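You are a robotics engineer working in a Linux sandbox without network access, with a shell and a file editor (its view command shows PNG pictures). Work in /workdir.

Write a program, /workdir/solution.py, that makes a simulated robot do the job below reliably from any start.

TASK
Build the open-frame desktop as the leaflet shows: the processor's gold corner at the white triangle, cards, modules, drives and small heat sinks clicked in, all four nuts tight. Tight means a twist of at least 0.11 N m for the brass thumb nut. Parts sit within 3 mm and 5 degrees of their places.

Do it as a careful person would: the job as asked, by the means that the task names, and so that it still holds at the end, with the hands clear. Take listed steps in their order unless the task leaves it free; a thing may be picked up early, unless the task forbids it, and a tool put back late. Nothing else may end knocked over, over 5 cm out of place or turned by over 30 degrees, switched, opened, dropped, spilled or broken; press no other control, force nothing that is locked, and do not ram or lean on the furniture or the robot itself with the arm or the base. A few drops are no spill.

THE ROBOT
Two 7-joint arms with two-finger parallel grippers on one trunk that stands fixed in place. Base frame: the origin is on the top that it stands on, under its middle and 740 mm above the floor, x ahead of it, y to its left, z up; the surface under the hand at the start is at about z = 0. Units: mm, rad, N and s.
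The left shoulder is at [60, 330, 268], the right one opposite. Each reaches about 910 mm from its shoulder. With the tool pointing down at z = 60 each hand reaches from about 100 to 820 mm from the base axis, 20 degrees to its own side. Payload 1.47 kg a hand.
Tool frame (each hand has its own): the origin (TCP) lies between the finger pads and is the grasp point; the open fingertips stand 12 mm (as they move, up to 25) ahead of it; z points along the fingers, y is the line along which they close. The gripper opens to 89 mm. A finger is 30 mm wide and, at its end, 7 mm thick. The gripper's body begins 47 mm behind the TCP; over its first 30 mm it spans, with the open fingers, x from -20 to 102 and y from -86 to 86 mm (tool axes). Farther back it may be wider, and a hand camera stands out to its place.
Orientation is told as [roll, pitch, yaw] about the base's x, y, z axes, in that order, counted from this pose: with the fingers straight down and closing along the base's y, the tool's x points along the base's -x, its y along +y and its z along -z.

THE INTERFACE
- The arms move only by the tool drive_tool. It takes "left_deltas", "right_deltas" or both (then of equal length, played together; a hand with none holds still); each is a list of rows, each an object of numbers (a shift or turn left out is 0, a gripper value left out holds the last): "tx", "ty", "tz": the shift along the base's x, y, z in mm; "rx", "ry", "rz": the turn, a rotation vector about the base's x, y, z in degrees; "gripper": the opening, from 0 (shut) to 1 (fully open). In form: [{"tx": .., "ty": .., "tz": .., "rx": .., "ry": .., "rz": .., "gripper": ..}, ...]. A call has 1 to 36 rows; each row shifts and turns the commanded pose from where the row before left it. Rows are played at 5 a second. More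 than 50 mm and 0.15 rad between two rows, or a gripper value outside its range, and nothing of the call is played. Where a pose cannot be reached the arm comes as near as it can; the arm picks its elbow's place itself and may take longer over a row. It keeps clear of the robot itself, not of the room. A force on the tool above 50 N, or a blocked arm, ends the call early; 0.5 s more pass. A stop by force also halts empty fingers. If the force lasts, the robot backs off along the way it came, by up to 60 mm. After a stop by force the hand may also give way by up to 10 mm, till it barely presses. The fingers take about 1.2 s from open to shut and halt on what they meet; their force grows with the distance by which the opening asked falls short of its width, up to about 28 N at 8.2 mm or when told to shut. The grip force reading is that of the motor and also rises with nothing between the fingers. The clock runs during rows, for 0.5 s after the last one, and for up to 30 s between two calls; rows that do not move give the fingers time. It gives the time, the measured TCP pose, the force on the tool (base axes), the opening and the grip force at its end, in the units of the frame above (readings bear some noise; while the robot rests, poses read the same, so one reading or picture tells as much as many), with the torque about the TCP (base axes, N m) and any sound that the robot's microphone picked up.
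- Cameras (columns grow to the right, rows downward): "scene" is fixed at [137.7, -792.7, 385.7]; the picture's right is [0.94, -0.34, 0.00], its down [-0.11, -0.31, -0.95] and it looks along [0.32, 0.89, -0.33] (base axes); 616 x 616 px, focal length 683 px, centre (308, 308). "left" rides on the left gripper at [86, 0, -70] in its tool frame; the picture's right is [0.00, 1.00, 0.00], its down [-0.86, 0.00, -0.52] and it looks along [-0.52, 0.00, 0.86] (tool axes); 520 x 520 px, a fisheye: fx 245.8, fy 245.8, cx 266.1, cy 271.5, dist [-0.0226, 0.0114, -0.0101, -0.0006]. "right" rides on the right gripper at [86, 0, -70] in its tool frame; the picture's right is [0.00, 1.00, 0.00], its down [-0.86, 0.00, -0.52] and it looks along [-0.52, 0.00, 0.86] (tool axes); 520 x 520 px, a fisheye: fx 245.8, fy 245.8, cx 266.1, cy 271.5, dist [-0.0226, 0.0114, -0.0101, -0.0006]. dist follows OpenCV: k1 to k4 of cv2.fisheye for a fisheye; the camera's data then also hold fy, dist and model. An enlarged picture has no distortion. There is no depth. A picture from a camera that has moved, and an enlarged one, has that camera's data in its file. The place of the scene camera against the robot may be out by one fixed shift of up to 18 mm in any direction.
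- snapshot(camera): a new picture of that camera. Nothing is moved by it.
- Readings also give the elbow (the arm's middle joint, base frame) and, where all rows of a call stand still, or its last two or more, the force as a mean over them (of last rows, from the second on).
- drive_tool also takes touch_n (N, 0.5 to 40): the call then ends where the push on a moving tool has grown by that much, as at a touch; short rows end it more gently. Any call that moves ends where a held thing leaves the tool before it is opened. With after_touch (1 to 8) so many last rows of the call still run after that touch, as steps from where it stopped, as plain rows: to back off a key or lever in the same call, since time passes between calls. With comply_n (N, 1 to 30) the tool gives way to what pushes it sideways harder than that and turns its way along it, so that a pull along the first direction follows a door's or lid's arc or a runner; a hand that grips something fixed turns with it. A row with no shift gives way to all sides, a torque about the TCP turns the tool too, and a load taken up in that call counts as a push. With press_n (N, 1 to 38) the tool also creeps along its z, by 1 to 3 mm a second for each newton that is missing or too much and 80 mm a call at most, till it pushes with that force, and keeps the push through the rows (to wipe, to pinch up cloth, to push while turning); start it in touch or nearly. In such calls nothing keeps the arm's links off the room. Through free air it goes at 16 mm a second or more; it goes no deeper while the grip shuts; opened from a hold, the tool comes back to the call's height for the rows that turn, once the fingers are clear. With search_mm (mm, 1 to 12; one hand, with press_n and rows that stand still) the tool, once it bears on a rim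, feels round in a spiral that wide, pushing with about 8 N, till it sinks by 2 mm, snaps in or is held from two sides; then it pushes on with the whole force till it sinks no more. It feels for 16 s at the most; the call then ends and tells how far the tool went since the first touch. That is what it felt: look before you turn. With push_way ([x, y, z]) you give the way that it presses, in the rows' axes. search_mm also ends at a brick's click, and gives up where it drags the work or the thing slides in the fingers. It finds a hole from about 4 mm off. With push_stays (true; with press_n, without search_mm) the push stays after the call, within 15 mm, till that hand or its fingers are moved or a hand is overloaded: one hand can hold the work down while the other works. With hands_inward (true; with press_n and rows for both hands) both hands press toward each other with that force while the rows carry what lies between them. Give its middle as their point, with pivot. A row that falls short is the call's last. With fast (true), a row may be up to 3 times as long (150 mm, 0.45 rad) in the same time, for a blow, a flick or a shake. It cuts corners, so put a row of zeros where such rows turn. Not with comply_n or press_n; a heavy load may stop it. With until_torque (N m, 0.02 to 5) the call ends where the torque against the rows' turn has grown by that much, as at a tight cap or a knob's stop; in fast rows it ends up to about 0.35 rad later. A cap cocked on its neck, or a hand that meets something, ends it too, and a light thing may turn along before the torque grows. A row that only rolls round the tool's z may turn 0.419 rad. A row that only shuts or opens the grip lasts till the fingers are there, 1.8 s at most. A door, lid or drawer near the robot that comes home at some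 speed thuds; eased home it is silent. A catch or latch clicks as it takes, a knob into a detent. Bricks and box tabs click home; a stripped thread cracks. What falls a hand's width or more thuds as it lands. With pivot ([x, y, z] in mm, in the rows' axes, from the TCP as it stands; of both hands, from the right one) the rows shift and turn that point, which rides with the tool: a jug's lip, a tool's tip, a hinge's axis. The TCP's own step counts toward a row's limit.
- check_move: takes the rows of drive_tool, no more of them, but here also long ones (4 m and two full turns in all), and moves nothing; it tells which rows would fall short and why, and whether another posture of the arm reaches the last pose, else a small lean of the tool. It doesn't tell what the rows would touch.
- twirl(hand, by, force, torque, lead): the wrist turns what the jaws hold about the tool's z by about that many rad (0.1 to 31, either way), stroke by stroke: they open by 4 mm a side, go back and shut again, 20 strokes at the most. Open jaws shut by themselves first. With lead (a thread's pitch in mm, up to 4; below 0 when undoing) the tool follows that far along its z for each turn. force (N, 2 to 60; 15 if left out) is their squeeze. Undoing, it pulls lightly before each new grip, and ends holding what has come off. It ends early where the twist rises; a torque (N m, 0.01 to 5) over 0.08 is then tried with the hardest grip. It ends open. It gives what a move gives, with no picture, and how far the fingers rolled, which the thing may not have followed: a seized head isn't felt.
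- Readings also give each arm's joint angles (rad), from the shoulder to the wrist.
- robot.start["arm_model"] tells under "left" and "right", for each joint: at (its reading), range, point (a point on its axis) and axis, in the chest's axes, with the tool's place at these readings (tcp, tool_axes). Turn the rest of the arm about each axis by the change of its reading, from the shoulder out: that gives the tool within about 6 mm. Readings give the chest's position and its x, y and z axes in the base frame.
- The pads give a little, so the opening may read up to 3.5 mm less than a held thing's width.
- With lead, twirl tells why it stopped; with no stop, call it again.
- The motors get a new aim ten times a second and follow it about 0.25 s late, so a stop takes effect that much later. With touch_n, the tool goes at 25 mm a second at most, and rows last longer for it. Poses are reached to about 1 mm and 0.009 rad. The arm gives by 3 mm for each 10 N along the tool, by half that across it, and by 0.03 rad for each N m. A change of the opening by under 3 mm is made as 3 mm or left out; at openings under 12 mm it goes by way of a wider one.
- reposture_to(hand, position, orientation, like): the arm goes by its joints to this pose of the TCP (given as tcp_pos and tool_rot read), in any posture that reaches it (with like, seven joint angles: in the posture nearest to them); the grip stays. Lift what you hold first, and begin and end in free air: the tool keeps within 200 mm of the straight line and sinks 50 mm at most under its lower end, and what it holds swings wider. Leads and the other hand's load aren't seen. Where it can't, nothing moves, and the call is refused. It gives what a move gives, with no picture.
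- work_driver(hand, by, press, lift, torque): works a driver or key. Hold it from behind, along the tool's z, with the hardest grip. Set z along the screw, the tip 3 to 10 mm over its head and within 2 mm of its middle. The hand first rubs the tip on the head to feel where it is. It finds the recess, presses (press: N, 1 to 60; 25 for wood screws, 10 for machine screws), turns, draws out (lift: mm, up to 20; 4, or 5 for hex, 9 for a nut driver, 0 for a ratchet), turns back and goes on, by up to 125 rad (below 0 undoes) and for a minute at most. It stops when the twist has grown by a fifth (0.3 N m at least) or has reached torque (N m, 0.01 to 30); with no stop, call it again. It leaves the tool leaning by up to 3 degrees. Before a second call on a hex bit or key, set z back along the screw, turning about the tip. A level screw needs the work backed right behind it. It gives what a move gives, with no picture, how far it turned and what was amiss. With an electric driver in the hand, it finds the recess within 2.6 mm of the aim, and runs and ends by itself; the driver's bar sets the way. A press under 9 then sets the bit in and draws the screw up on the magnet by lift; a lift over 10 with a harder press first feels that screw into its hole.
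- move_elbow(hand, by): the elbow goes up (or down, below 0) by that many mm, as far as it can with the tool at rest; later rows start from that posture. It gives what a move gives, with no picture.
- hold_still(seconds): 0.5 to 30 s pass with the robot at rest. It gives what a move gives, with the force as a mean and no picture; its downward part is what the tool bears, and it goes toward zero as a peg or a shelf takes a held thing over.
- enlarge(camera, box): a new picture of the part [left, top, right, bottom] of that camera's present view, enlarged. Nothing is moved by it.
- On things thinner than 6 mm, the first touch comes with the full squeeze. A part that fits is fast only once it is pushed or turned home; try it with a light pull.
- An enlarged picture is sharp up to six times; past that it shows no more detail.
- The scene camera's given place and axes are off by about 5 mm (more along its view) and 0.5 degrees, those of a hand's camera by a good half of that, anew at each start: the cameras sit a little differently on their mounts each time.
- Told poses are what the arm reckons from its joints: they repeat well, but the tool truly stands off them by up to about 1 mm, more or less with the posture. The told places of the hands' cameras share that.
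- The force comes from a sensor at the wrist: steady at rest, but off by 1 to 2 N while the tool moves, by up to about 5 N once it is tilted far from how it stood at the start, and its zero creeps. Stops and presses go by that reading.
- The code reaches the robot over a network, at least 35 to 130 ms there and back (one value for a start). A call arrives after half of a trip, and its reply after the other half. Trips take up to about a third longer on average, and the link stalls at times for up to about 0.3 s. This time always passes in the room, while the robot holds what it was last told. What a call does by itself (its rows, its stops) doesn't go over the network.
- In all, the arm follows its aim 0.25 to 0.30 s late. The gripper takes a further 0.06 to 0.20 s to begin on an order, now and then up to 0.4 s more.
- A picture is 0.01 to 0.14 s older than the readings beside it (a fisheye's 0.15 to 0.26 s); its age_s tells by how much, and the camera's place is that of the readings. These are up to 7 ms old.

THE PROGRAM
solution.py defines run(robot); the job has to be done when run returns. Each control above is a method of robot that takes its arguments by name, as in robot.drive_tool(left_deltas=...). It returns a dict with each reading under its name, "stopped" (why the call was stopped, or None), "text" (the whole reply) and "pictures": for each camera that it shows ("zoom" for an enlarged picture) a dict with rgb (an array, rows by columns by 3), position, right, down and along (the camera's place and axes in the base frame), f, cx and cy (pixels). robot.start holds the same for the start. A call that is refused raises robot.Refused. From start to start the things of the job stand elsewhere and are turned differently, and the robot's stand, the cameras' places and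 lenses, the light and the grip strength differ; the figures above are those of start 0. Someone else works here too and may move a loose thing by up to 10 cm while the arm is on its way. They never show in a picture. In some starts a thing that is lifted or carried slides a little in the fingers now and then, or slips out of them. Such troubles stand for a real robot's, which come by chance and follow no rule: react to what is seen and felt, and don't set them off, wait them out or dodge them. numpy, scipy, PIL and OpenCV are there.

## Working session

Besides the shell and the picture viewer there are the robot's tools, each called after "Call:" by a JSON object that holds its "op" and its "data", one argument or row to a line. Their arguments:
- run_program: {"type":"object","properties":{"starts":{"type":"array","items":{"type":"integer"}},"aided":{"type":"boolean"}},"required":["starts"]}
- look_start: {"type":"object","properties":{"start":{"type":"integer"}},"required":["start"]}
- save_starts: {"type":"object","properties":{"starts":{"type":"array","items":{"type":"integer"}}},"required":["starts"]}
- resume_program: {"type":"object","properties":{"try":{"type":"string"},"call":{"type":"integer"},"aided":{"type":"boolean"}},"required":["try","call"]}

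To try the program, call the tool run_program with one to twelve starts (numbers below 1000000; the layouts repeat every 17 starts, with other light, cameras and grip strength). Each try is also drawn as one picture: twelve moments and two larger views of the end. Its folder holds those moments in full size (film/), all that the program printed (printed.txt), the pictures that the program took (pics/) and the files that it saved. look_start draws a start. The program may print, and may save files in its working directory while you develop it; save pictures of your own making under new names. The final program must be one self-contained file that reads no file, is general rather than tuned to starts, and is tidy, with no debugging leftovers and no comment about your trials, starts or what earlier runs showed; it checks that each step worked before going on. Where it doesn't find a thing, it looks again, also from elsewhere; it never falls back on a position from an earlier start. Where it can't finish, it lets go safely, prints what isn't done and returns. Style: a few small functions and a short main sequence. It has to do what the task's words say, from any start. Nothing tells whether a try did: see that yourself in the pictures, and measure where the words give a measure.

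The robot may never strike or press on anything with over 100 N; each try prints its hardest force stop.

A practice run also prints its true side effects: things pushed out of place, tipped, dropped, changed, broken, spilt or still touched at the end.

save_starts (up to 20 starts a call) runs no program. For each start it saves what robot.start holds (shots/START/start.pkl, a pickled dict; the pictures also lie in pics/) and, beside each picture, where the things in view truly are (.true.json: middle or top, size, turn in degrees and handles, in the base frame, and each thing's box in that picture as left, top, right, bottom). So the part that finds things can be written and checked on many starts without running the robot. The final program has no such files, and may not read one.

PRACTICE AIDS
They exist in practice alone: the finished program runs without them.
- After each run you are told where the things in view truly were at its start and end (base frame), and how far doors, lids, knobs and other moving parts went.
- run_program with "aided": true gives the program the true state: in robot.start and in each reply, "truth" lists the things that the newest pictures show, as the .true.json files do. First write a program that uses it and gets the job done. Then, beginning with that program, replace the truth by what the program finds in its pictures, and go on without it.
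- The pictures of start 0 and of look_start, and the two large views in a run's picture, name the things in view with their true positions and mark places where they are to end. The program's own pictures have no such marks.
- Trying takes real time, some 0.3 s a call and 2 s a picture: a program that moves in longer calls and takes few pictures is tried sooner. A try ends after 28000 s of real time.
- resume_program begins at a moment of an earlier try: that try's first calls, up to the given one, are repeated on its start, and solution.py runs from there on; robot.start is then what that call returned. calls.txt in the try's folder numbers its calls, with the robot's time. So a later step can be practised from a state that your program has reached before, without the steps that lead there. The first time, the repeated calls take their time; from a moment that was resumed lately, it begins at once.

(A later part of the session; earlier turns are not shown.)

```bash
cd /workdir; cat src/g_parts.py src/i_find.py
```

```text
class Thing:
    """Something on the table. It may rest on, or be held by, a base that it moves with."""

    def __init__(self, name, solids, body=None):
        self.name, self.shape, self.body = name, Shape(solids), bounds(solids) if body is None else body
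        self.base = self.local = self.first_place = None
        self.strayed = False  # it may have tumbled

    def put(self, place, base=None):
        self.base, self.local = base, place if base is None else inv(base.place) @ place

    @property
    def place(self):
        return self.local if self.base is None else self.base.place @ self.local

    @property
    def sight(self):
        return self.shape, self.place

    @property
    def middle(self):
        return placed(self.place, self.shape.middle)

    def outline(self, margin=0.0):
        """The corners of a box round the thing."""
        return placed(self.place, np.array(list(itertools.product(*zip(self.shape.low - margin, self.shape.high + margin)))))


UPRIGHT = np.eye(4)
ON_EITHER_FACE = [pose(turn=side * np.pi / 2 * Y) for side in (1, -1)]
ON_A_FACE = ON_EITHER_FACE[:1]
ON_ITS_SIDE = [pose(turn=np.pi / 2 * X)]
TUMBLED = [UPRIGHT] + ON_EITHER_FACE + [pose(turn=quarters * np.pi / 2 * X) for quarters in (1, 2, 3)]
SLACK = 4.0  # how far each open finger stands off what it is to grip


@dataclass
class Grips:
    """Ways to hold a part: the tool's poses in the part's axes, the widths between the fingers, and how poor each is."""
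    tools: np.ndarray
    widths: np.ndarray
    costs: np.ndarray

    def __getitem__(self, which):
        return Grips(self.tools[which], self.widths[which], self.costs[which])

    def clearance(self, place, scene, slack=SLACK, spare=0.0):
        gaps = np.zeros(len(self.widths))
        for width in np.unique(self.widths):
            same = self.widths == width
            gaps[same] = hand_boxes(width + 2 * spare, slack).at(place @ self.tools[same]).clearance(scene, 5)
        return gaps


def grips_on(pinch, middle):
    """The tool's pose, the width and the cost of many grips on two opposite faces."""
    axis, low, high = pinch[0], np.array(pinch[1::2]), np.array(pinch[2::2])
    (closing, u, v), size, centre = np.roll(np.eye(3), -axis, 0), high - low, (low + high) / 2
    shares, overhang = np.linspace(-0.5, 0.5, 21), max(0, abs(centre - middle)[axis] - 40)
    face = (shares[:, None, None] * u + shares[:, None] * v).reshape(-1, 3) * size
    for angle, offset in itertools.product(np.arange(0, 360, 15) * DEG, np.arange(-7, 8) * (8 if size @ (u + v) > 45 else 4)):
        z = np.cos(angle) * u + np.sin(angle) * v
        x = np.cross(closing, z)
        under = face[np.abs(face @ x - offset) < 15]
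        for depth in (3, 6, 8, 11, 15, 22, 30) if len(under) > 40 else ():
            tip = (under @ z).min() + depth
            touched = under[under @ z < tip]
            spread = np.sqrt(touched.var(0).sum()) + 0.1
            lever = np.linalg.norm(np.cross(centre + touched.mean(0) - middle, closing))
            cost = (8 + lever) / (6 * spread) + 2 / depth + abs(touched.mean(0) @ x - offset) / 15
            if cost < 3.6:
                for side in (1, -1):
                    origin = centre + offset * x + (tip - fingertip(size[axis])) * z
                    yield pose_of_axes(origin, side * x, side * closing, z), size[axis], cost + overhang / 8


class Part(Thing):
    """A thing to be built in.

    seat is its place on the frame, where it fits in so many turns about the upright and goes in by depth.
    pinches are boxes whose opposite faces the fingers may grip: the axis across them, then x0, x1, y0, y1, z0, z1.
    It may be lying in those rests, or be at home: on that rack, at that place.
    """
    spins = np.eye(4)[None]  # the turns of a round part about its axis
    down, leeway = 2.5, 3.0  # how high over its seat the hand may leave it, and how far from there it may then seem to lie

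    def __init__(self, name, solids, seat, turns, depth, pinches, lying=(), home=None, clicks=True):
        super().__init__(name, solids)
        self.seat, self.equals = pose(seat), (self.spins[:, None] @ turns_about(Z, turns)).reshape(-1, 4, 4)
        self.depth, self.pinches, self.lying, self.home, self.clicks = depth, pinches, list(lying), home, clicks
        self.stretch = 0.003 + 0.5 / self.shape.radius
        self.done, self.mishaps = False, collections.Counter()
        self.tried = []  # where it has been reached for in vain

    def put(self, place, base=None):
        super().put(place, base)
        if base is None and self.home and self.is_near(self.holder, 4, 0.1):
            super().put(place, self.home[0])

    def is_near(self, place, shift, turn):
        """Tells whether the part is within a shift and a turn of a place."""
        step = step_between(place @ pose(self.shape.middle), self.place @ pose(self.shape.middle))
        return np.linalg.norm(step[:3]) < shift and np.linalg.norm(step[3:]) < turn

    def shun(self, arm, grip):
        """Makes a grip that did not work, those like it and the arm that tried it less welcome."""
        self.grips.costs += np.abs(self.grips.tools - grip.tools[0])[:, :3, :3].max((1, 2)) < 0.3
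        self.mishaps[arm] += 1

    def hidden_by(self, arm):
        """Tells whether too little of the part shows between the fingers to measure it there."""
        return False

    @property
    def seats(self):
        return self.seat @ self.equals

    @property
    def entered(self):
        """The height above its seat under which the part is surely past the rim."""
        return max(1.5, self.depth / 3)

    @property
    def holder(self):
        return self.home[0].place @ pose(self.home[1])

    @cached_property
    def rests(self):
        """The different ways up in which the part may come to lie."""
        rests = []
        for rest in TUMBLED:
            if all((turned(self.equals, rest[2, :3]) @ known[2, :3]).max() < 0.99 for known in rests):
                rests.append(rest)
        return rests

    @cached_property
    def lookalikes(self):
        """The turns about its middle after which the part fills the same room, but is not the same."""
        size, middle, turns = self.shape.high - self.shape.low, self.shape.middle, [np.eye(4)]
        for turn in pose(turn=Rotation.create_group("O").as_rotvec()):
            same = any(np.allclose(turn[:3, :3], (known @ equal)[:3, :3], atol=0.01) for known in turns for equal in self.equals)
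            if np.allclose(np.abs(turned(turn, size)), size, atol=1) and not same:
                turns.append(turn)
        return [pose(middle) @ turn @ pose(-middle) for turn in turns[1:]]

    @cached_property
    def grips(self):
        found = []
        for pinch in self.pinches:
            grips = Grips(*map(np.array, zip(*grips_on(pinch, self.shape.skin[0].mean(0)))))
            grips = grips[grips.clearance(np.eye(4), self.body, spare=0.6) > 0.2]
            is_round = self.spins[-1, pinch[0], pinch[0]] < 0.99
            found += [(spin @ grips.tools, grips.widths, grips.costs) for spin in self.spins[:6 if is_round else 1]]
        return Grips(*map(np.concatenate, zip(*found)))

    def marked(self, place, view):
        """The place, turned so that the part's mark lies on the one in the view."""
        return place


class Processor(Part):
    """The fingertips land on the socket's rim before it is down, so it drops the last bit."""
    entered, down, leeway = 4.5, 4.5, 2.2

    def marked(self, place, view):
        places = place @ turns_about(Z, 4)
        spots = view.pixels(placed(places, ring((-9.6, -9.6, 4.8), 1.8)))
        gold = likeness(view.colours(spots), GOLD).mean(1) * (placed(inv(place), view.camera[:3, 3])[2] > 20)
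        return places[np.argmax(gold + [0.1, 0, 0, 0])]


class Nut(Part):
    entered, spins, width, pitch, stroke = 7.5, turns_about(Z, 12), 17.6, 0.7, 150 * DEG
    turned = 0.0  # how far it has gone onto its stud
    snug = False  # it is to be drawn tight, and not only run down to just above the fan


class Coin(Part):
    """It clicks in only with its own top up, which no picture tells. In its holder it has rolled against the slot's end."""
    spins = pose(10 * Z) @ turns_about(X, 12) @ pose(-10 * Z)

    def put(self, place, base=None):
        shift = placed(inv(self.holder) @ place, self.shape.middle) - self.shape.middle
        super().put(self.holder @ pose(shift) if base is None and np.linalg.norm(shift) < 4 else place, base)

    def hidden_by(self, arm):
        return arm.gap < 10

    @property
    def seats(self):
        return super().seats[:None if self.strayed else 2]

    @property
    def holder(self):
        return super().holder @ pose(10 * Z, 6 * DEG * X) @ pose(-10 * Z)


class Rack(Thing):
    """A rack, which is known by the coloured parts that stand in it."""

    def __init__(self, name, solids, stock):
        super().__init__(name, solids)
        stock = [solid for solids, holder in stock for solid in moved(solids, pose(holder))]
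        self.stock, self.stocked = Shape(stock), Shape(solids + stock)


def slot(name, height=BOARD + 4):
    return (*SLOTS[name][1:3], height)


def across(axes, x, y, z0, z1):
    return [("xyz".index(axis), -x, x, -y, y, z0, z1) for axis in axes]


BRACKET_PINCHES = [(2, -2.7, 15.2, 76, 83, 10, 72), (1, -2.7, 15.2, 82, 83, 62, 72)]


def leaflet_steps(parts_rack, card_rack):
    """The parts, step by step as the leaflet has them."""
    return [
        [Processor("processor", PROCESSOR, (*SOCKET, BOARD + 5), 1, 4,
                   across("xy", 15.4, 15.4, 1.2, 4.7) + across("xy", 18.6, 18.6, 0, 1.2) + across("z", 15.4, 15.4, 0, 4.7),
                   home=(parts_rack, (0, 0, 18)), clicks=False)],
        [Part("chipset heat sink", CHIPSET_SINK, slot("chipset", BOARD + 2), 4, 3, across("xyz", 17, 17, 0, 14)),
         Part("regulator heat sink", REGULATOR_SINK, slot("regulator", BOARD + 2), 2, 3, across("xyz", 28, 8, 0, 22), ON_ITS_SIDE)],
        [Part("processor cooler", COOLER, (*SOCKET, BOARD + 10), 2, 50, across("xyz", 30, 30, 0, 26), clicks=False)],
        [Part("cooler fan", FAN, (*SOCKET, BOARD + 36), 4, 24, across("xyz", 30, 30, 0, 15), clicks=False)],
        [Nut("thumb nut", NUT, (*(SOCKET + stud), BOARD + 51), 1, 9, across("x", 8.8, 8.8, 3, 11) + across("z", 7, 7, 0, 11),
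             clicks=False) for stud in STUDS],
        [Part("memory stick", MEMORY, slot(name), 2, 3, [(0, -3.3, 3.3, -66, 66, 8, 36), (2, -0.7, 0.7, -66, 66, 0, 36)],
              ON_A_FACE, (card_rack, holder)) for name, holder in MEMORY_HOLDERS.items()],
        [Part("power module", POWER, slot("power"), 2, 6,
              [(0, -6.5, 6.5, -22, 22, 16, 39.5), (1, -0.8, 0.8, -26, 26, 12, 42), (1, -5, 5, -25.5, 25.5, 0, 12),
               (2, -5, 5, -26, 26, 0, 42)], ON_A_FACE, (parts_rack, (55, 70, 8))),
         Part("flash module", FLASH, slot("flash"), 2, 3.5, across("xy", 3.1, 11.4, 8, 44) + across("z", 3.1, 10, 0, 44), ON_A_FACE, (parts_rack, (10, 75, 8))),
         Coin("coin cell", COIN, slot("coin"), 2, 6, across("x", 1.6, 7, 3, 17) + across("y", 1.6, 10, 7, 13),
              ON_A_FACE, (parts_rack, (-35, 74, 8)))],
        [Part("network card", NETWORK, slot("network"), 1, 6,
              [(0, -0.8, 0.8, -30, 60, 10, 62), (0, -0.8, 9.8, 0, 24, 24, 48), (1, 0.8, 9.8, 0, 24, 24, 48),
               (2, 0.8, 9.8, 0, 24, 24, 48), (2, -0.8, 0.8, 20, 80, 10, 62), (2, -0.8, 0.8, -15, 15, 0, 62),
               (1, -0.8, 0.8, -17, 17, 0, 10), (2, 0.8, 14, 60.5, 82, 18, 56), (1, 0.8, 14, 60.5, 83, 18, 56),
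               *BRACKET_PINCHES], ON_EITHER_FACE, (card_rack, (-101.3, -11.2, 8))),
         Part("graphics card", GRAPHICS, slot("graphics"), 1, 6,
              [(0, -0.8, 14.6, -62, 70, 12, 60), (2, -0.8, 0.8, -40, 40, 0, 62), (2, 0.8, 14.6, -62, 70, 12.3, 60),
               (2, -0.8, 0.8, 44, 80, 10, 62), *BRACKET_PINCHES], ON_EITHER_FACE, (card_rack, (-54.3, -10, 8)))],
        [Part(colour + " disk drive", drive(colour), (*BAYS[colour], 18), 2, 20.5,
              [(1, -35, 35, -5.8, 5.8, 60, 106), (0, -34.8, 34.8, -5, 5, 20, 106)], ON_ITS_SIDE, (parts_rack, holder))
         for colour, holder in DRIVE_HOLDERS.items()]]
# ---------------------------------------------------------------- finding things

WHOLE_TABLE = np.array([330, 110]), 600
SURE = 0.24  # the quality of a fit from which on a thing counts as seen


def sweep(bench):
    """Views of the whole table."""
    views = []
    for y, x in itertools.product(np.linspace(bench.left - 110, -330, 5), (130, 320, 510)):
        with contextlib.suppress(Trouble):
            views.append(bench.look(ring((x, y, 0), 175), 400))
    return views


def follow(bench, thing, views):
    """Takes note of where the frame or a rack now stands."""
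    def fitted(guess, spread):
        return fit(thing.shape, guess, showing(views, thing.middle), np.array(spread), bench.sights(thing), finest=0.35)

    thing.put(refit(fitted, thing.place, [1.5, 1.5, 0.2, 0.002, 0.002, 0.008], [20, 20, 0.2, 0.002, 0.002, 0.12])[0])


def resweep(bench, part):
    """The first views of the whole table once more, marked with where the part may have come to."""
    views = []
    for old in bench.first_views:
        with contextlib.suppress(Trouble):
            view = bench.look_again(old)
            explained = view.covered([(other.shape, place) for other in bench.parts if other.done for place in (other.place, other.first_place)])
            view.novelty = np.maximum(view.changes_since(old) * (1 - 0.7 * explained), view.covered([(part.shape, part.first_place)]))
            views.append(view)
    if not views:
        raise Trouble("the cameras cannot get over the table")
    for thing in (bench.frame, *bench.racks):
        follow(bench, thing, views)
    return views


def views_round(bench, thing, count):
    """Close views of a thing, each from another side."""
    views = []
    for _ in range(count):
        views.append(bench.look(thing.outline(14), max(260, 190 + thing.shape.radius), views))
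    return views


def find_leaflet(bench, views):
    """Tries the leaflet all along the back of the table. Gives the share of its white rim that then shows against the blue."""
    def rim(outward):
        ends = [(0, side * (212 + outward), height) for side in (1, -1) for height in np.linspace(8, 120, 10)]
        return placed(LEAFLET_SLOPE, np.array(ends + [(0, y, -outward) for y in np.linspace(-200, 200, 16)]))

    def evidence(view, places):
        inner, outer = (view.colours(view.pixels(placed(places, rim(outward)))) for outward in (-3, 5))
        bluer = np.clip((tones(outer) - tones(inner)) @ [-5, 5, 0], 0, 1)
        return view.shows(placed(places, rim(5))) * bluer * (likeness(outer, 0) * likeness(inner, WHITE)) ** 0.1

    spots, finds = np.array(list(itertools.product(range(380, 700, 4), range(-200, 500, 5), [0]))), []
    for yaw in np.arange(-6, 7, 2) * DEG:
        places = pose(spots, yaw * Z)
        shares = np.max([evidence(view, places) for view in views], 0).mean(1)
        finds.append((places[shares.argmax()], shares.max()))
    place, share = best_of(finds)
    bench.leaflet.put(fit(bench.leaflet.shape, place, views[:2], np.array([3, 3, 0.2, 0.002, 0.002, 0.02]), finest=0.35)[0])
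    return share


def search_rack(bench, rack, views, around, radius):
    """Finds the parts that a rack is known by, and tries it both ways round under them."""
    known, middle = bench.sights(rack, *bench.parts) + [bench.walls], rack.stock.middle
    stocks = Hunt(rack.stock, views, around, radius + 60, known).finds([UPRIGHT], floors=(8, 8))[:3]
    guesses = [levelled(place @ pose(middle, turn * Z) @ pose(-middle), 0) for place, _ in stocks for turn in (0, np.pi)]
    spread = np.array([3, 3, 0.05, 3e-4, 3e-4, 0.04])
    return best_of(fit(rack.stocked, guess, showing(views, placed(guess, middle)), spread, known, finest=0.35) for guess in guesses)


def search(bench, thing, views, around, radius, marked=()):
    """The most likely place of a thing near around, and its quality."""
    if isinstance(thing, Rack):
        return search_rack(bench, thing, views, around, radius)
    if not isinstance(thing, Part):
        return best_of(Hunt(thing.shape, views, around, radius).finds([UPRIGHT])[0] for _ in range(2))
    if thing.strayed:
        return search_strayed(bench, thing, views, around, radius, marked)
    return search_part(bench, thing, views, around, radius)


def search_part(bench, part, views, around, radius):
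    """Tries the places where a part should be, and then the ways in which it may stand or lie near around."""
    solid, finds = bench.bodies(part, *bench.parts), []
    hunt = Hunt(part.shape, views, around, radius, bench.sights(part, *bench.racks) + [bench.walls], [rack.sight for rack in bench.racks],
                credit=lambda places: np.clip(1.8 + part.body.at(places).clearance(solid, 0) / 5, 0.2, 1))

    def tried(place, spread):
        return fit(part.shape, place, showing(views, placed(place, part.shape.middle)), np.array(spread), hunt.others)

    if part.local is not None and radius < 50:
        finds.append(tried(part.place, [2, 2, 1, 0.03, 0.03, 0.04]))
    if part.home and np.linalg.norm(part.holder[:2, 3] - around[:2]) < 1.5 * radius:
        finds.append(refit(tried, part.holder, [1.2, 1.2, 0.4, 0.005, 0.005, 0.01], [1.2, 1.2, 0.4, 0.08, 0.08, 0.02]))
        if finds[-1][1] > SURE:
            return finds[-1]
    on_rack = part.home is not None
    finds.append(hunt.finds([UPRIGHT], [0.15 * on_rack], (0, 9 * on_rack), np.pi if on_rack else np.pi / len(part.seats))[0])
    finds += [hunt.finds([rest], [0.3 * on_rack], (0, 9 * on_rack))[0] for rest in part.lying]
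    return best_of(finds)


def search_strayed(bench, part, views, around, radius, marked=()):
    """Looks for a part that has fallen, in any position and on top of anything, where the marked views allow it."""
    def credit(places):
        letdowns = sum(np.linalg.norm((placed(places, part.shape.middle) - tried)[..., :2], axis=-1) < 20 for tried in part.tried)
        fresh = np.clip(freshness(part.shape, places, marked) / 0.5, 0.15, 1) if marked else 1
        return fresh * 0.65 ** (letdowns * (radius > 50))

    def favoured(place, spread):
        place, quality = hunt.fitted(place, spread)
        return place, 1.15 * quality

    under = bench.sights(part)
    relief = relief_of(under, around, radius + 2 * part.shape.radius)
    hunt = Hunt(part.shape, views, around, radius, [bench.walls], under, relief, credit)
    finds = hunt.finds(part.rests, (0.3, 1.6), (-min(part.shape.radius / 3, 20), 6))
    if part.local is not None:
        finds.append(hunt.fitted(part.place, [5, 5, 5, 0.1, 0.1, 0.1]))
    for place, height in [(raised(bench.frame.place @ part.seat, 2), 2)] + ([(part.holder, 0.4)] if part.home else []):
        if np.linalg.norm(placed(place, part.shape.middle)[:2] - around[:2]) < 1.5 * radius:
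            finds.append(favoured(place, [1, 1, height, 0.02, 0.02, 0.01]))
    best = best_of(finds)[0]
    finds += [hunt.fitted(best @ turn, [2, 2, 2, 0.04, 0.04, 0.04]) for turn in part.lookalikes]
    return best_of(finds + [favoured(settled(part.shape, best_of(finds)[0], relief), [1.5, 1.5, 0.4, 0.015, 0.015, 0.04])])


def locate(bench, thing):
    """Finds a thing from close by: where it was last seen, else anywhere on the table, or where that has changed."""
    best = (thing.place, 0.0), []
    for attempt, where in enumerate(("changed", "changed", "anywhere") if thing.strayed else ("there", "there", "anywhere", "changed")):
        with contextlib.suppress(Trouble):
            marked = resweep(bench, thing) if where == "changed" and isinstance(thing, Part) else []
            thing.strayed |= bool(marked)
            if where != "there":
                thing.put(search(bench, thing, marked or sweep(bench), *WHOLE_TABLE, marked)[0])
            views = views_round(bench, thing, 2 + thing.strayed)
            best = max(best, (search(bench, thing, views, thing.middle, 22, marked), views), key=lambda found: found[0][1])
        (place, quality), views = best
        if quality > SURE - 0.025 * attempt:
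            thing.put(place)
            thing.first_place = thing.first_place if thing.strayed else place
            return views
    thing.put(place)
    raise Trouble(f"the {thing.name} was not found")


def calibrate(bench, arm):
    """Finds how the arm's camera sits on its mount, from views of the frame with the hand turned four ways."""
    frame = bench.frame
    middle = placed(frame.place, np.array([-45.0, 0, BOARD]))
    bearing = np.arctan2(*(middle - arm.foot)[1::-1])
    views = []
    for heading in (50, 135, 225, 310):
        with contextlib.suppress(Trouble):
            views.append(bench.look(ring(middle, 135), 280, heading=bearing + heading * DEG, arms=[arm]))
    if len(views) < 2:
        return 0.0
    place, quality = fit(frame.shape, frame.place, views, np.array([5, 5, 0.5, 0.002, 0.002, 0.02]),
                         mount_spread=np.array([3, 3, 3, 0.005, 0.005, 0.005]))
    if quality > 0.2:
        frame.put(place)
    else:
        arm.mount[:] = np.eye(4)
    return quality


def find_parts(bench, views):
    """Finds the parts, big ones first. Doubtful ones are looked for again among the rest."""
    doubtful = {part: (None, -1) for part in sorted(bench.parts, key=lambda part: -part.shape.radius)}
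    for needed in (0.32, 0.3, 0.25, -1):
        for part in list(doubtful):
            found = (search_strayed if needed < 0 else search_part)(bench, part, views, *WHOLE_TABLE)
            doubtful[part] = best_of([doubtful[part], found])
            if doubtful[part][1] > needed:
                part.first_place = doubtful.pop(part)[0]
                part.put(part.first_place)


def survey(bench):
    """Calibrates the cameras, and finds the walls and every thing."""
    views = [arm.first_view for arm in bench.arms]
    bench.frame.put(search(bench, bench.frame, views, np.array([330, 130]), 200)[0])
    for arm in bench.arms:
        if calibrate(bench, arm) < 0.2:
            locate(bench, bench.frame)
            calibrate(bench, arm)
    share = find_leaflet(bench, views)
    bench.unknown = bench.unknown[[0, 2]]
    bench.first_views = sweep(bench)
    if share < 0.55:
        find_leaflet(bench, views + bench.first_views)
    views = list(bench.first_views)
    bench.set_walls(table_edge(views, 0, bench.leaflet.place[0, 3] + 120), table_edge(views, 1, bench.left - 40) + 6)
    for rack in bench.racks:
        rack.put(search(bench, rack, views, *WHOLE_TABLE)[0])
        views += locate(bench, rack)
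    find_parts(bench, views)
    back, right = bench.back, bench.racks[0].outline()[:, 1].min()  # beyond the racks stand things that are no part of the job
    bench.unknown = Boxes.of([(back - 260, back, -900, right - 8, 0, 60), (back - 145, back, -900, right - 130, 0, 260)])
```

```bash
cd /workdir; python3 lg.py 029_start79 14 -v | cut -c1-210 | head -150
```

```text
## 029_start79
 14 network card
STATE 14 call 997 real 3468 cpu 303
search network card r22 q0.57 at [353.5,575.6,14.1] up [1.0,-0.08,0.01] err  (7.6s)
choose network card left [(38.0,[31.0,58.0,37.0],[-0.87,0.5,0.0],3.5),(10.6,[4.0,2.0,53.0],[0.0,0.5,-0.87],8.0)] (1.0s)
  1004 t2258 drive l 1x{gripper: 0.52} {} -> [330.5,552.3,194.2] F [-0.5,0.0,-0.6] g 45.9 
  fit take #1009 q0.44 d [-0.08,-0.26,-0.01] [-0.2,0.1,0.0] f401 err 
  1010 t2270 drive l 2x{tx: -1.26,ty: 8.44,tz: -18.08,rx: -0.16,ry: 0.07,rz: -0.05} {} -> [351.6,583.8,77.3] F [0.0,-0.3,-0.5] g 45.9 
  1011 t2273 drive l 12x{tx: -2.87,ty: 19.06,tz: -40.66} {touch_n: 5} -> [349.2,603.3,36.0] F [0.1,-0.5,-0.6] g 45.9 
  1012 t2274 drive l 1x{gripper: 0.0} {} -> [349.3,603.3,36.0] F [0.2,-0.4,-0.3] g 38.1 
  1013 t2276 drive l 5x{tx: 0.28,tz: 21.47,rx: 0.15,ry: -0.05,rz: 0.09} {touch_n: np.float64(5.593461934411353)} -> [349.8,603.1,57.8] F [0.0,-0.6,-1.1] g 38.1 
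  1014 t2277 drive l 3x{tz: 38.0} {} -> [349.6,603.0,95.9] F [0.2,-0.5,-1.4] g 38.1 
  fit check_hold #1016 q0.45 d [-0.24,0.86,-0.21] [-0.3,0.1,0.3] f121 err 
choose network card left [(39.1,[30.0,58.0,36.0],[-0.86,0.5,0.0],0.0),(1.6,[0.0,-3.0,74.0],[0.0,0.26,-0.97],4.8)] (0.2s)
  fit check_hold #1021 q0.34 d [0.17,-0.55,1.99] [-0.1,-2.1,-0.2] f121 err 
  1022 t2290 drive r 1x{gripper: 0.11} {} -> [331.9,-330.5,622.4] F [1.0,-1.0,0.1] g 9.3 
  fit take #1025 q0.55 d [0.78,-1.35,0.46] [-0.8,0.4,-1.2] f440 err 
  1026 t2296 drive r 2x{tx: 9.31,ty: 2.8,tz: -18.01,rx: 0.88,ry: 0.76,rz: -2.54} {} -> [350.9,-83.8,243.0] F [0.6,-2.0,0.0] g 9.3 
  1027 t2299 drive r 12x{tx: 22.68,ty: 10.94,tz: -37.29} {touch_n: 5} -> [374.2,-72.4,206.4] F [0.6,-1.8,0.1] g 9.3 
  1028 t2300 drive r 1x{gripper: 0.0} {} -> [374.0,-72.7,206.0] F [0.3,-2.3,0.1] g 1.6 
  1029 t2301 drive l 1x{gripper: 0.52} {} -> [373.3,-5.5,163.1] F [0.4,-1.1,-1.1] g 45.9 
  1030 t2303 drive l 4x{tx: 40.91,ty: 25.91,tz: 43.47,rx: 0.03,ry: 0.05,rz: 0.03} {} -> [413.4,20.9,206.8] F [0.8,-1.1,-1.4] g 45.9 
  fit check_hold #1032 q0.48 d [0.13,0.06,0.54] [0.9,0.0,-0.1] f233 err 
choose network card right [(2.6,[-1.0,-4.0,75.0],[0.02,0.26,-0.97],0.0),(52.0,[-7.0,45.0,36.0],[0.87,-0.5,0.0],4.2),(1.6,[0.0,-3.0,74.0],[0.0,0.26,-0.97],9.0)] (6.9s)
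  fit check_hold #1036 q0.59 d [0.55,0.05,0.81] [0.1,0.5,-0.1] f235 err 
  1037 t2320 drive l 1x{gripper: 0.67} {} -> [331.9,329.8,622.2] F [-1.2,0.0,-0.9] g 60.1 
  fit take #1040 q0.50 d [-0.16,0.26,0.64] [-1.0,-0.4,0.5] f550 err 
  1041 t2326 drive l 2x{tx: -6.52,ty: -17.05,tz: -6.12,rx: -0.87,ry: -0.77,rz: 0.59} {} -> [291.5,-55.0,187.3] F [-1.1,-1.2,-2.0] g 60.1 
  1042 t2329 drive l 12x{tx: -13.27,ty: -41.32,tz: -11.89} {touch_n: 5} -> [278.1,-95.6,174.3] F [-0.9,-1.2,-1.9] g 60.1 
  1043 t2331 drive l 1x{gripper: 0.0} {} -> [278.5,-95.6,175.2] F [-0.4,-1.0,-0.9] g 52.4 
  1044 t2332 drive r 1x{gripper: 0.11} {} -> [243.0,-130.1,215.2] F [0.0,-0.7,0.4] g 9.9 
  1045 t2334 drive r 4x{tx: 0.35,ty: -25.8,tz: 59.6,rx: -0.06,ry: 0.13,rz: 0.19} {} -> [243.4,-156.6,275.1] F [0.1,-0.7,0.5] g 9.9 
  fit check_hold #1047 q0.51 d [0.05,0.26,0.38] [0.1,0.5,0.1] f324 err 
choose network card left [(53.4,[-8.0,45.0,36.0],[0.87,-0.49,0.0],0.0),(1.6,[0.0,-3.0,74.0],[0.0,0.26,-0.97],4.8)] (0.3s)
     UNLIKE [-0.43,0.0,0.0,2.72,0.95,1.65,2.43] [-0.09,0.0,-0.33,2.72,0.95,1.66,2.43] from [0.48,0.09,0.2,2.51,1.74,1.13,2.47]
  fit check_hold #1051 q0.42 d [0.1,-0.31,-0.45] [0.2,-0.9,0.1] f326 err 
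  1052 t2345 drive r 1x{gripper: 0.11} {} -> [331.9,-330.2,622.6] F [1.3,-0.9,0.1] g 9.9 
  fit take #1056 q0.59 d [1.3,-1.27,-0.22] [0.0,0.1,-1.1] f444 err 
  1057 t2351 drive r 2x{tx: -3.46,ty: 5.08,tz: -18.62,rx: 0.17,ry: -0.17,rz: -0.37} {} -> [274.1,154.1,256.9] F [0.6,-0.2,0.4] g 9.9 
  1058 t2354 drive r 12x{tx: -9.92,ty: 14.67,tz: -41.37} {touch_n: 5} -> [264.4,168.2,215.5] F [0.3,-0.2,0.8] g 9.9 
  1059 t2355 drive r 1x{gripper: 0.0} {} -> [264.3,168.7,216.6] F [0.0,0.3,2.4] g 1.6 
  1060 t2357 drive l 1x{gripper: 0.68} {} -> [284.6,205.5,170.1] F [-1.3,-1.3,-2.1] g 60.5 
  1061 t2358 drive l 4x{tx: 11.73,ty: 62.77,tz: 11.05,rx: 0.11} {} -> [295.6,268.5,180.6] F [-1.6,-1.2,-2.2] g 60.5 
  fit check_hold #1063 q0.57 d [-0.06,0.21,-0.15] [0.8,-0.4,-0.2] f233 err 
choose network card right [(2.6,[-1.0,-4.0,74.0],[0.01,0.27,-0.96],0.0),(52.0,[-7.0,45.0,36.0],[0.87,-0.5,0.0],4.2),(1.6,[0.0,-3.0,74.0],[0.0,0.26,-0.97],9.0)] (6.7s)
1065 reposture_to REFUSED it found no way there; nothing moved
  fit check_hold #1069 q0.31 d [0.09,-0.28,1.04] [-0.7,0.1,0.0] f229 err 
  1070 t2378 drive l 1x{gripper: 0.67} {} -> [332.2,329.8,622.7] F [-1.1,0.0,-1.1] g 60.5 
  fit take #1073 q0.49 d [-0.77,1.36,-0.1] [-0.4,0.4,0.1] f598 err 
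  1074 t2382 drive l 2x{tx: -4.57,ty: -8.77,tz: -17.07,rx: -1.04,ry: 0.62,rz: -0.15} {} -> [469.2,56.9,228.6] F [-0.4,-0.9,-1.4] g 60.5 
  1075 t2385 drive l 12x{tx: -12.48,ty: -26.64,tz: -34.06} {touch_n: 5} -> [456.9,30.7,195.1] F [-0.4,-0.7,-1.6] g 60.5 
  1076 t2387 drive l 1x{gripper: 0.0} {} -> [457.0,30.6,195.1] F [-1.0,-0.6,-0.9] g 52.4 
  1077 t2388 drive r 1x{gripper: 0.11} {} -> [399.8,4.6,194.1] F [-0.3,-3.5,0.4] g 9.9 
  1078 t2390 drive r 4x{tx: -40.08,ty: -38.37,tz: 32.72,rx: -0.14,ry: 0.15,rz: 0.13} {} -> [359.2,-34.2,226.4] F [0.0,-3.3,0.2] g 9.9 
  fit check_hold #1080 q0.39 d [-0.01,-0.41,0.62] [0.0,0.0,0.1] f228 err 
choose network card left [(53.4,[-8.0,46.0,36.0],[0.87,-0.5,0.0],0.0),(1.6,[0.0,-3.0,74.0],[0.0,0.26,-0.97],4.8)] (0.3s)
  fit check_hold #1086 q0.49 d [-0.02,0.01,-0.04] [0.3,0.0,0.0] f234 err 
  1087 t2404 drive r 1x{gripper: 0.11} {} -> [332.1,-329.9,622.2] F [1.2,-1.0,-0.1] g 9.9 
  fit take #1090 q0.60 d [0.98,-0.43,-0.11] [0.2,0.5,0.4] f446 err 
  1091 t2409 drive r 2x{tx: -4.77,ty: 15.66,tz: -10.91,rx: 0.37,ry: 0.61,rz: 0.19} {} -> [349.7,10.2,191.5] F [-0.4,-1.9,1.2] g 9.9 
  1092 t2412 drive r 12x{tx: -15.75,ty: 36.13,tz: -21.71} {touch_n: 5} -> [335.0,46.4,170.2] F [-0.6,-1.8,1.2] g 9.9 
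  1093 t2414 drive r 1x{gripper: 0.0} {} -> [335.1,46.2,170.1] F [-0.5,-1.9,1.2] g 1.6 
  1094 t2415 drive l 1x{gripper: 0.68} {} -> [350.7,103.4,149.6] F [-0.5,-0.7,-1.5] g 60.5 
  1095 t2417 drive l 4x{tx: 22.13,ty: 45.55,tz: 40.96,rx: -0.06,ry: 0.06} {} -> [372.3,148.8,190.8] F [-0.4,-0.9,-1.7] g 60.5 
SAY network card: the network card keeps changing hands
  fit check_hold #1097 q0.51 d [0.04,0.0,-0.72] [0.4,0.2,-0.1] f234 err 
choose network card right [(2.6,[0.0,-3.0,74.0],[0.01,0.26,-0.97],0.0)] (0.0s)
  fit check_hold #1103 q0.52 d [0.19,0.45,4.04] [-0.1,0.8,-0.2] f231 err 
  fit check_frame #1105 q0.46 d [1.18,-0.86,0.45] [0.0,0.0,0.0] f747 err 
  1106 t2435 drive r 6x{tx: 0.51,ty: -0.45,tz: -27.13,rx: 0.18,ry: 0.78,rz: -0.18} {touch_n: 4} -> [329.0,354.9,118.0] F [1.1,-0.5,-0.2] g 1.6 
  fit check_hold #1108 q0.50 d [0.0,-0.09,0.6] [0.0,0.3,-0.1] f244 err 
  fit check_frame #1110 q0.47 d [0.38,0.19,0.09] [0.0,0.0,0.0] f647 err 
  1111 t2440 drive r 3x{tx: 0.44,ty: 0.18,tz: -4.2,rx: 0.03,ry: 0.34,rz: -0.1} {touch_n: 4} -> [329.4,354.9,113.5] F [1.4,0.1,-0.3] g 1.6 
HEIGHT feel [0.5,0.0,8.5]
  1112 t2442 drive r 7x{tz: -16.48} {touch_n: 4} -> [329.4,355.2,105.9] F [1.2,-0.4,0.7] g 1.6 {'stopped': ' touch'}
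HEIGHT feel [0.1,0.0,0.9]
HEIGHT feel [0.1,0.0,0.9]
  1113 t2443 drive r 1x{tz: -2.0} {} -> [329.4,355.2,105.9] F [1.2,-0.7,3.1] g 1.6 
  1114 t2444 drive r 1x{ty: -0.03,tz: -2.6} {} -> [329.5,355.4,105.9] F [0.9,-1.1,5.1] g 1.6 
  1115 t2445 drive r 1x{tx: -0.1,ty: -0.21,tz: -3.1} {} -> [329.6,355.3,105.9] F [0.3,-1.2,8.2] g 1.6 
  1116 t2446 drive r 1x{tx: -0.23,ty: -0.15,tz: -3.88} {} -> [329.5,355.5,105.9] F [0.8,-1.8,12.6] g 1.6 
  1117 t2446 drive r 1x{tx: -0.11,ty: -0.35,tz: -4.0} {} -> [329.9,356.1,105.8] F [0.5,-2.5,16.5] g 1.9 
  1118 t2447 drive r 1x{tx: -0.42,ty: -0.84,tz: -4.0} {} -> [330.3,356.4,105.4] F [1.0,-3.0,19.9] g 1.9 
  1119 t2448 drive r 1x{tx: -0.65,ty: -1.0,tz: -2.72} {} -> [330.2,356.1,105.3] F [1.1,-2.9,22.1] g 1.9 
  1120 t2449 drive r 1x{tx: -0.57,ty: -0.88,tz: -1.84} {} -> [330.0,355.4,105.1] F [1.5,-2.6,24.0] g 1.9 
  1121 t2450 drive r 1x{tx: -0.39,ty: -0.36,tz: -1.08} {} -> [330.0,355.3,105.0] F [1.3,-2.7,24.6] g 1.9 
  1122 t2451 drive r 1x{tx: -0.41,ty: -0.3,tz: -0.84} {} -> [330.0,355.1,105.0] F [2.3,-2.7,25.4] g 1.6 
  1123 t2453 drive r 5x{tx: 3.48,ty: 4.02,tz: 25.15,rx: 1.36,ry: -0.63,rz: -0.07} {} -> [329.8,354.6,105.2] F [1.3,-1.2,0.9] g 1.6 
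HEIGHT set_ [-0.7,1.6,0.3]
  1124 t2454 drive r 1x{gripper: 0.11} {} -> [329.9,354.4,105.2] F [1.1,-0.5,0.2] g 9.9 
  1125 t2456 drive r 4x{tx: -16.31,ty: -2.74,tz: 63.11,rx: 0.23,ry: -0.11,rz: -0.23} {} -> [313.0,351.5,167.6] F [1.1,-0.2,-0.2] g 9.9 
  1126 t2457 drive l 1x{gripper: 0.0} {} -> [332.0,330.4,621.8] F [-1.0,-0.1,-0.9] g 0.0 
  fit check_frame #1131 q0.22 d [-1.38,0.39,-0.16] [0.0,0.0,0.0] f734 err 
  1132 t2467 drive l 4x{tx: -1.42,ty: 0.42,tz: -28.2,rx: -0.02,ry: -0.04} {touch_n: 4} -> [331.4,355.4,130.9] F [-0.4,-0.5,-0.8] g 0.0 
  1133 t2470 drive l 11x{tz: -26.0} {touch_n: 4} -> [331.2,355.2,103.8] F [-0.1,-0.5,-1.1] g 0.0 
  1134 t2472 drive l 5x{tz: 54.0} {} -> [331.3,355.1,158.1] F [-0.1,-0.4,-1.2] g 0.0 
press_home PRESSED False (17.1s)
  1135 t2473 drive l 1x{gripper: 0.0} {} -> [331.3,355.1,158.2] F [-0.1,-0.5,-1.1] g 0.0 
  fit check_frame #1137 q0.21 d [0.0,-0.09,0.1] [0.0,0.0,0.0] f731 err 
  1138 t2476 drive l 4x{tx: -0.04,ty: -0.12,tz: -27.82,rx: 0.02,ry: -0.02} {touch_n: 4} -> [331.0,355.0,130.5] F [-0.1,-0.3,-0.9] g 0.0 
  1139 t2479 drive l 11x{tz: -26.0} {touch_n: 4} -> [331.5,354.9,103.3] F [0.1,-0.3,-0.7] g 0.0 
  1140 t2480 drive l 5x{tz: 54.0} {} -> [331.0,354.9,158.3] F [0.1,-0.6,-1.0] g 0.0 
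press_home PRESSED False (11.5s)
SAY network card: the network card is not home
  1142 t2484 drive l 1x{gripper: 1.0} {} -> [164.9,466.7,309.3] F [0.3,-0.4,-0.8] g 88.7 
  1172 t2525 drive r 1x{gripper: 1.0} {} -> [171.0,-170.2,309.5] F [0.9,-0.2,0.6] g 88.7 
follow frame [-0.4,0.2,-0.2,0.0,0.0,0.0]
follow parts rack [0.7,0.2,0.3,0.1,0.0,0.0]
follow card rack [-0.3,-1.3,0.4,0.1,0.0,0.2]
STATE s1189 call 1189 real 3919 cpu 353
  truth []
search network card r600 q0.64 at [310.9,570.5,78.4] up [0.17,0.98,0.03] err  (25.6s)
STATE s1199 call 1199 real 3976 cpu 376
  truth []
search network card r22 q0.14 at [305.0,575.0,90.0] up [0.14,0.98,0.15] err  (22.4s)
follow frame [0.0,0.1,-0.1,0.0,0.0,0.0]
follow parts rack [0.2,-0.1,0.2,0.1,0.0,0.0]
follow card rack [-0.1,-0.5,0.1,0.1,0.0,0.0]
STATE s1247 call 1247 real 4078 cpu 395
  truth []
search network card r600 q0.63 at [283.6,572.9,83.8] up [0.19,0.98,-0.02] err  (21.1s)
STATE s1257 call 1257 real 4133 cpu 416
  truth []
search network card r22 q0.12 at [302.9,568.4,33.6] up [0.49,0.87,0.03] err  (27.7s)
STATE s1303 call 1303 real 4233 cpu 435
  truth []
search network card r600 q0.58 at [273.1,58.2,31.6] up [0.2,0.97,-0.1] err  (17.9s)
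STATE s1313 call 1313 real 4280 cpu 452
  truth []
search network card r22 q0.13 at [271.0,59.9,43.5] up [0.1,0.99,-0.13] err  (16.4s)
locate TROUBLE the network card was not found
SAY network card: the network card was not found
follow frame [0.0,-0.1,-0.1,0.0,0.0,0.0]
follow parts rack [0.0,0.1,0.1,0.0,0.0,0.0]
follow card rack [0.0,0.1,0.2,0.1,0.0,0.0]
STATE s1361 call 1361 real 4374 cpu 471
  truth []
search network card r600 q0.61 at [300.6,576.5,46.9] up [0.19,0.97,0.13] err  (20.1s)
STATE s1371 call 1371 real 4427 cpu 491
  truth []
search network card r22 q0.13 at [306.2,582.6,42.5] up [0.23,0.97,0.12] err  (17.5s)
follow frame [0.0,0.2,-0.1,0.0,0.0,0.0]
follow parts rack [-0.1,-0.1,0.1,0.0,0.0,0.0]
follow card rack [0.0,0.0,0.2,0.0,0.0,-0.1]
STATE s1418 call 1418 real 4520 cpu 510
  truth []
search network card r600 q0.53 at [298.7,570.3,81.2] up [-0.16,0.98,0.07] err  (23.3s)
STATE s1428 call 1428 real 4577 cpu 531
  truth []
search network card r22 q0.09 at [295.8,576.4,79.2] up [-0.07,1.0,0.03] err  (19.6s)
```

```bash
cd /workdir; cat ov.py; cat off.py; ls runs/029_start79 2>/dev/null | head; ls
```

```text
"""ov.py COLS run:part:who[:k] ... or run:n,n ; SIZE env"""
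import sys,glob,cv2,re,os
from util import *
ims=[]; S=int(os.environ.get('S',390))
for a in sys.argv[2:]:
    run,*rest=a.split(':')
    if len(rest)==1: ns=rest[0].split(',')
    else:
        t=[x for x in open(f'runs/{run}/dev.txt').read().split('=====')[1:] if x.split()[0]==rest[0]][0]; al=re.findall(r'fit (\w+) #(\d+)',t)
        ns=[al[int(k)][1] for k in rest[1].split(',')]
    for n in ns:
        f=glob.glob(f'runs/{run}/ov/{int(n):04d}_*.jpg')[0]; im=cv2.resize(cv2.imread(f)[:,:,::-1],(S,S),interpolation=cv2.INTER_AREA); cv2.putText(im,run.split('_')[1][5:]+' '+f.split('/')[-1][:-4],(3,14),0,.5,(255,255,0)); ims.append(im)
save('v/a.png',tile(ims,int(sys.argv[1])))
"""offline benches: live(run) from a try's pictures, old(s) from the stored layouts"""
from dev import *
import os,types,functools
from core import *
import core as C
def truth(s):
    T={}
    for f in glob.glob(f'/workdir/shots/{s%17}/pics/*.true.json'):
        for t in json.load(open(f))['things']: T[t['name'],tuple(t['centre'])]=t
    for t in data(s%17)['truth'].values(): T[t['name'],tuple(t['centre'])]=t
    return list(T.values())
def err(T,p,place): return min([np.linalg.norm(placed(place,p.shape.middle)-t['centre']) for t in T if t['name'].endswith(p.name)] or [-1])
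def bench_of(st): return Bench(types.SimpleNamespace(start=st))
def live(run,first=8,last=27):
    b=bench_of(pickle.load(open(f'/workdir/runs/{run}/start.pkl','rb'))); s=pickle.load(open(f'/workdir/runs/{run}/state_survey.pkl','rb'))
    b.set_walls(*s['walls'])
    for a,(m,g,_,_) in zip(b.arms,s['arms']): a.mount[:]=m
    for t,(n,l,k,d) in zip([b.frame,b.leaflet,*b.racks],s['things']): t.local=l
    calls=[l.split() for l in open(f'/workdir/runs/{run}/dev.txt') if ' repos ' in l]; V=[]
    for f in sorted(glob.glob(f'/workdir/runs/{run}/pics/*zoom*.png')):
        n=int(os.path.basename(f).split('_')[0])
        if n>s['n']: continue
        side=[c[3] for c in calls if int(c[0])<n][-1]; a=b.arms[side=='r']; V.append((n,View(load(f),a.mount,a.gains))); a.gains=V[-1][1].gains
    return b,[v for n,v in sorted(V,key=lambda x:x[0])][first:last]
def old(s):
    M=mounts(); D=data(s); b=bench_of(pickle.load(open(f'/workdir/shots/{s}/start.pkl','rb'))); L=pickle.load(open(f'/workdir/data/lay{s}.pkl','rb'))
    for t,p in zip([b.frame,b.leaflet,*b.racks],L): t.put(p)
    V=[View(r[1],M[s,r[0]].copy(),riders=[(hand_shape(89),r[3])]) for r in D['survey']]
    b.set_walls(table_edge(V,0,b.leaflet.place[0,3]+120),table_edge(V,1,b.left-40)+6)
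    return b,V
_sh={}
def shp(sol):
    k=pickle.dumps([r.round(2).tolist() for c,r in sol[:3]]+[len(sol)])
    if k not in _sh: _sh[k]=Shape([(c.replace('metal','steel'),r) for c,r in sol])
    return _sh[k]
def unpack(d):
    v=View.__new__(View); v.rgb=cv2.imdecode(d['jpg'],1); v.lens=d['lens']; v.told=d['told']; v.mount=d['mount']; v.gains=d['gains']; v.riders=[(shp(s),p) for s,p in d['riders']]; return v
def surveyed(s,racks=True):
    run=glob.glob(f'/workdir/runs/01[67]_start{s%17+17}')[0]
    b=bench_of(pickle.load(open(f'{run}/start.pkl','rb'))); st=pickle.load(open(f'{run}/state_survey.pkl','rb')); b.set_walls(*st['walls'])
    for a,(m,g,_,_) in zip(b.arms,st['arms']): a.mount[:]=m
    for t,(n,l,k,d) in zip([b.frame,b.leaflet,*(b.racks if racks else [])],st['things']): t.local=l
    return b,rebalance(b,[unpack(d) for d in pickle.load(open(f'{run}/views.pkl','rb'))])
def mosaic(V,x0=-50,x1=720,y0=-520,y1=740,s=1.,z=0):
    U,W=np.meshgrid(np.arange(y1,y0,-1/s),np.arange(x1,x0,-1/s)); P=np.stack([W,U,0*U+z],-1); best=np.full(U.shape,1e9); out=np.zeros(U.shape+(3,))
    for v in V:
        px=v.pixels(P); c=np.linalg.norm((P-v.camera[:3,3])[...,:2],axis=-1)+1e6*~v.shows(P)+3e5*(px[...,1]>v.lens['cy']+.42*v.lens['f']); m=(c<best)&(c<1e6); out[m]=v.colours(px)[m]; best[m]=c[m]
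    return out.clip(0,255).astype(np.uint8)
def rebalance(b,V):
    for v in V:
        a=min(b.arms,key=lambda a:np.abs(a.mount-v.mount).max()); v.gains=a.tint*table_gains(v.rgb*a.tint,.08)[1]
    return V
@functools.lru_cache()
def bench_at(run,tag='survey'):
    b=bench_of(pickle.load(open(f'/workdir/runs/{run}/start.pkl','rb'))); s=pickle.load(open(f'/workdir/runs/{run}/state_{tag}.pkl','rb'))
    things=[b.frame,b.leaflet,*b.racks,*b.parts]; bases=things+list(b.arms); b.set_walls(*s['walls']); b.unknown=Boxes(*s['unknown'])
    for a,(m,*_) in zip(b.arms,s['arms']): a.mount[:]=m
    for t,(n,l,k,done) in zip(things,s['things']): t.local=l; t.base=None if k is None else bases[k]
    return b
def stored(run,k,who=None):
    t=[x for x in open(f'/workdir/runs/{run}/dev.txt').read().split('=====')[1:] if x.split()[0]==str(k)][0]; out=[]
    for w,n in re.findall(r'fit (\w+) #(\d+)',t):
        if who and w not in who: continue
        d=pickle.load(open(f'/workdir/runs/{run}/ov/{int(n):04d}_{w}.pkl','rb')); d['views']=rebalance(bench_at(run),[unpack(v) for v in d['views']]); d['others']=[(shp(s),p) for s,p in d['others']]; d['who']=w; d['n']=int(n); out.append(d)
    return out
def crop(v,S,T,size=260,g=.8,ov=False):
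    u=v.pixels(placed(T,S.corners)); c=(u.max(0)+u.min(0))/2; h=int(min(260,np.ptp(u,axis=0).max()*.58))
    im=cv2.getRectSubPix(overlay(v,[(S,T)],g=g) if ov else gam((v.rgb*v.gains).clip(0,255),g),(2*h,2*h),tuple(c.tolist())); return cv2.resize(im,(size,size),interpolation=cv2.INTER_AREA)
calls.txt
dev.txt
film
film.png
ov
pics
printed.txt
solution.py
start.pkl
state_0.pkl
G.pkl
G_COOLER.pkl
G_DRIVE.pkl
G_FAN.pkl
G_FLASH.pkl
G_GRAPHICS.pkl
G_MEMORY.pkl
G_NETWORK.pkl
G_POWER.pkl
G_PROCESSOR.pkl
G_REGULATOR_SINK.pkl
__pycache__
ba.py
ba0.0.pkl
ba0.5.pkl
build.py
core.py
data
dev.py
dev.txt
devlog.py
e1.py
e2.py
e3.py
e4.py
e5.py
e6.py
e7.py
e8.py
ed.py
exp.py
exp_all.py
exp_coin.py
exp_drop.py
exp_probe.py
exp_sub.py
kin0.py
lg.py
lib0.py
mounts.pkl
o1.txt
o2.txt
off.py
ov.py
pc.py
pics
probe.pkl
probe_like.py
runs
shots
solution.py
src
src_018
src_019
src_025
src_026
start0
t.py
t1.py
t10.py
t11.py
t12.py
t13.py
t14.py
t15.py
t16.py
t17.py
t18.py
t19.py
t2.py
t20.py
t21.py
t22.py
t23.py
t24.py
t25.py
t26.py
t27.py
t28.py
t29.py
t3.py
t30.py
t31.py
t32.py
t33.py
t34.py
t35.py
t36.py
t37.py
t38.py
t39.py
t4.py
t5.py
t6.py
t7.py
t7a.txt
t7b.txt
t8.py
t9.py
tab.py
util.py
v
```

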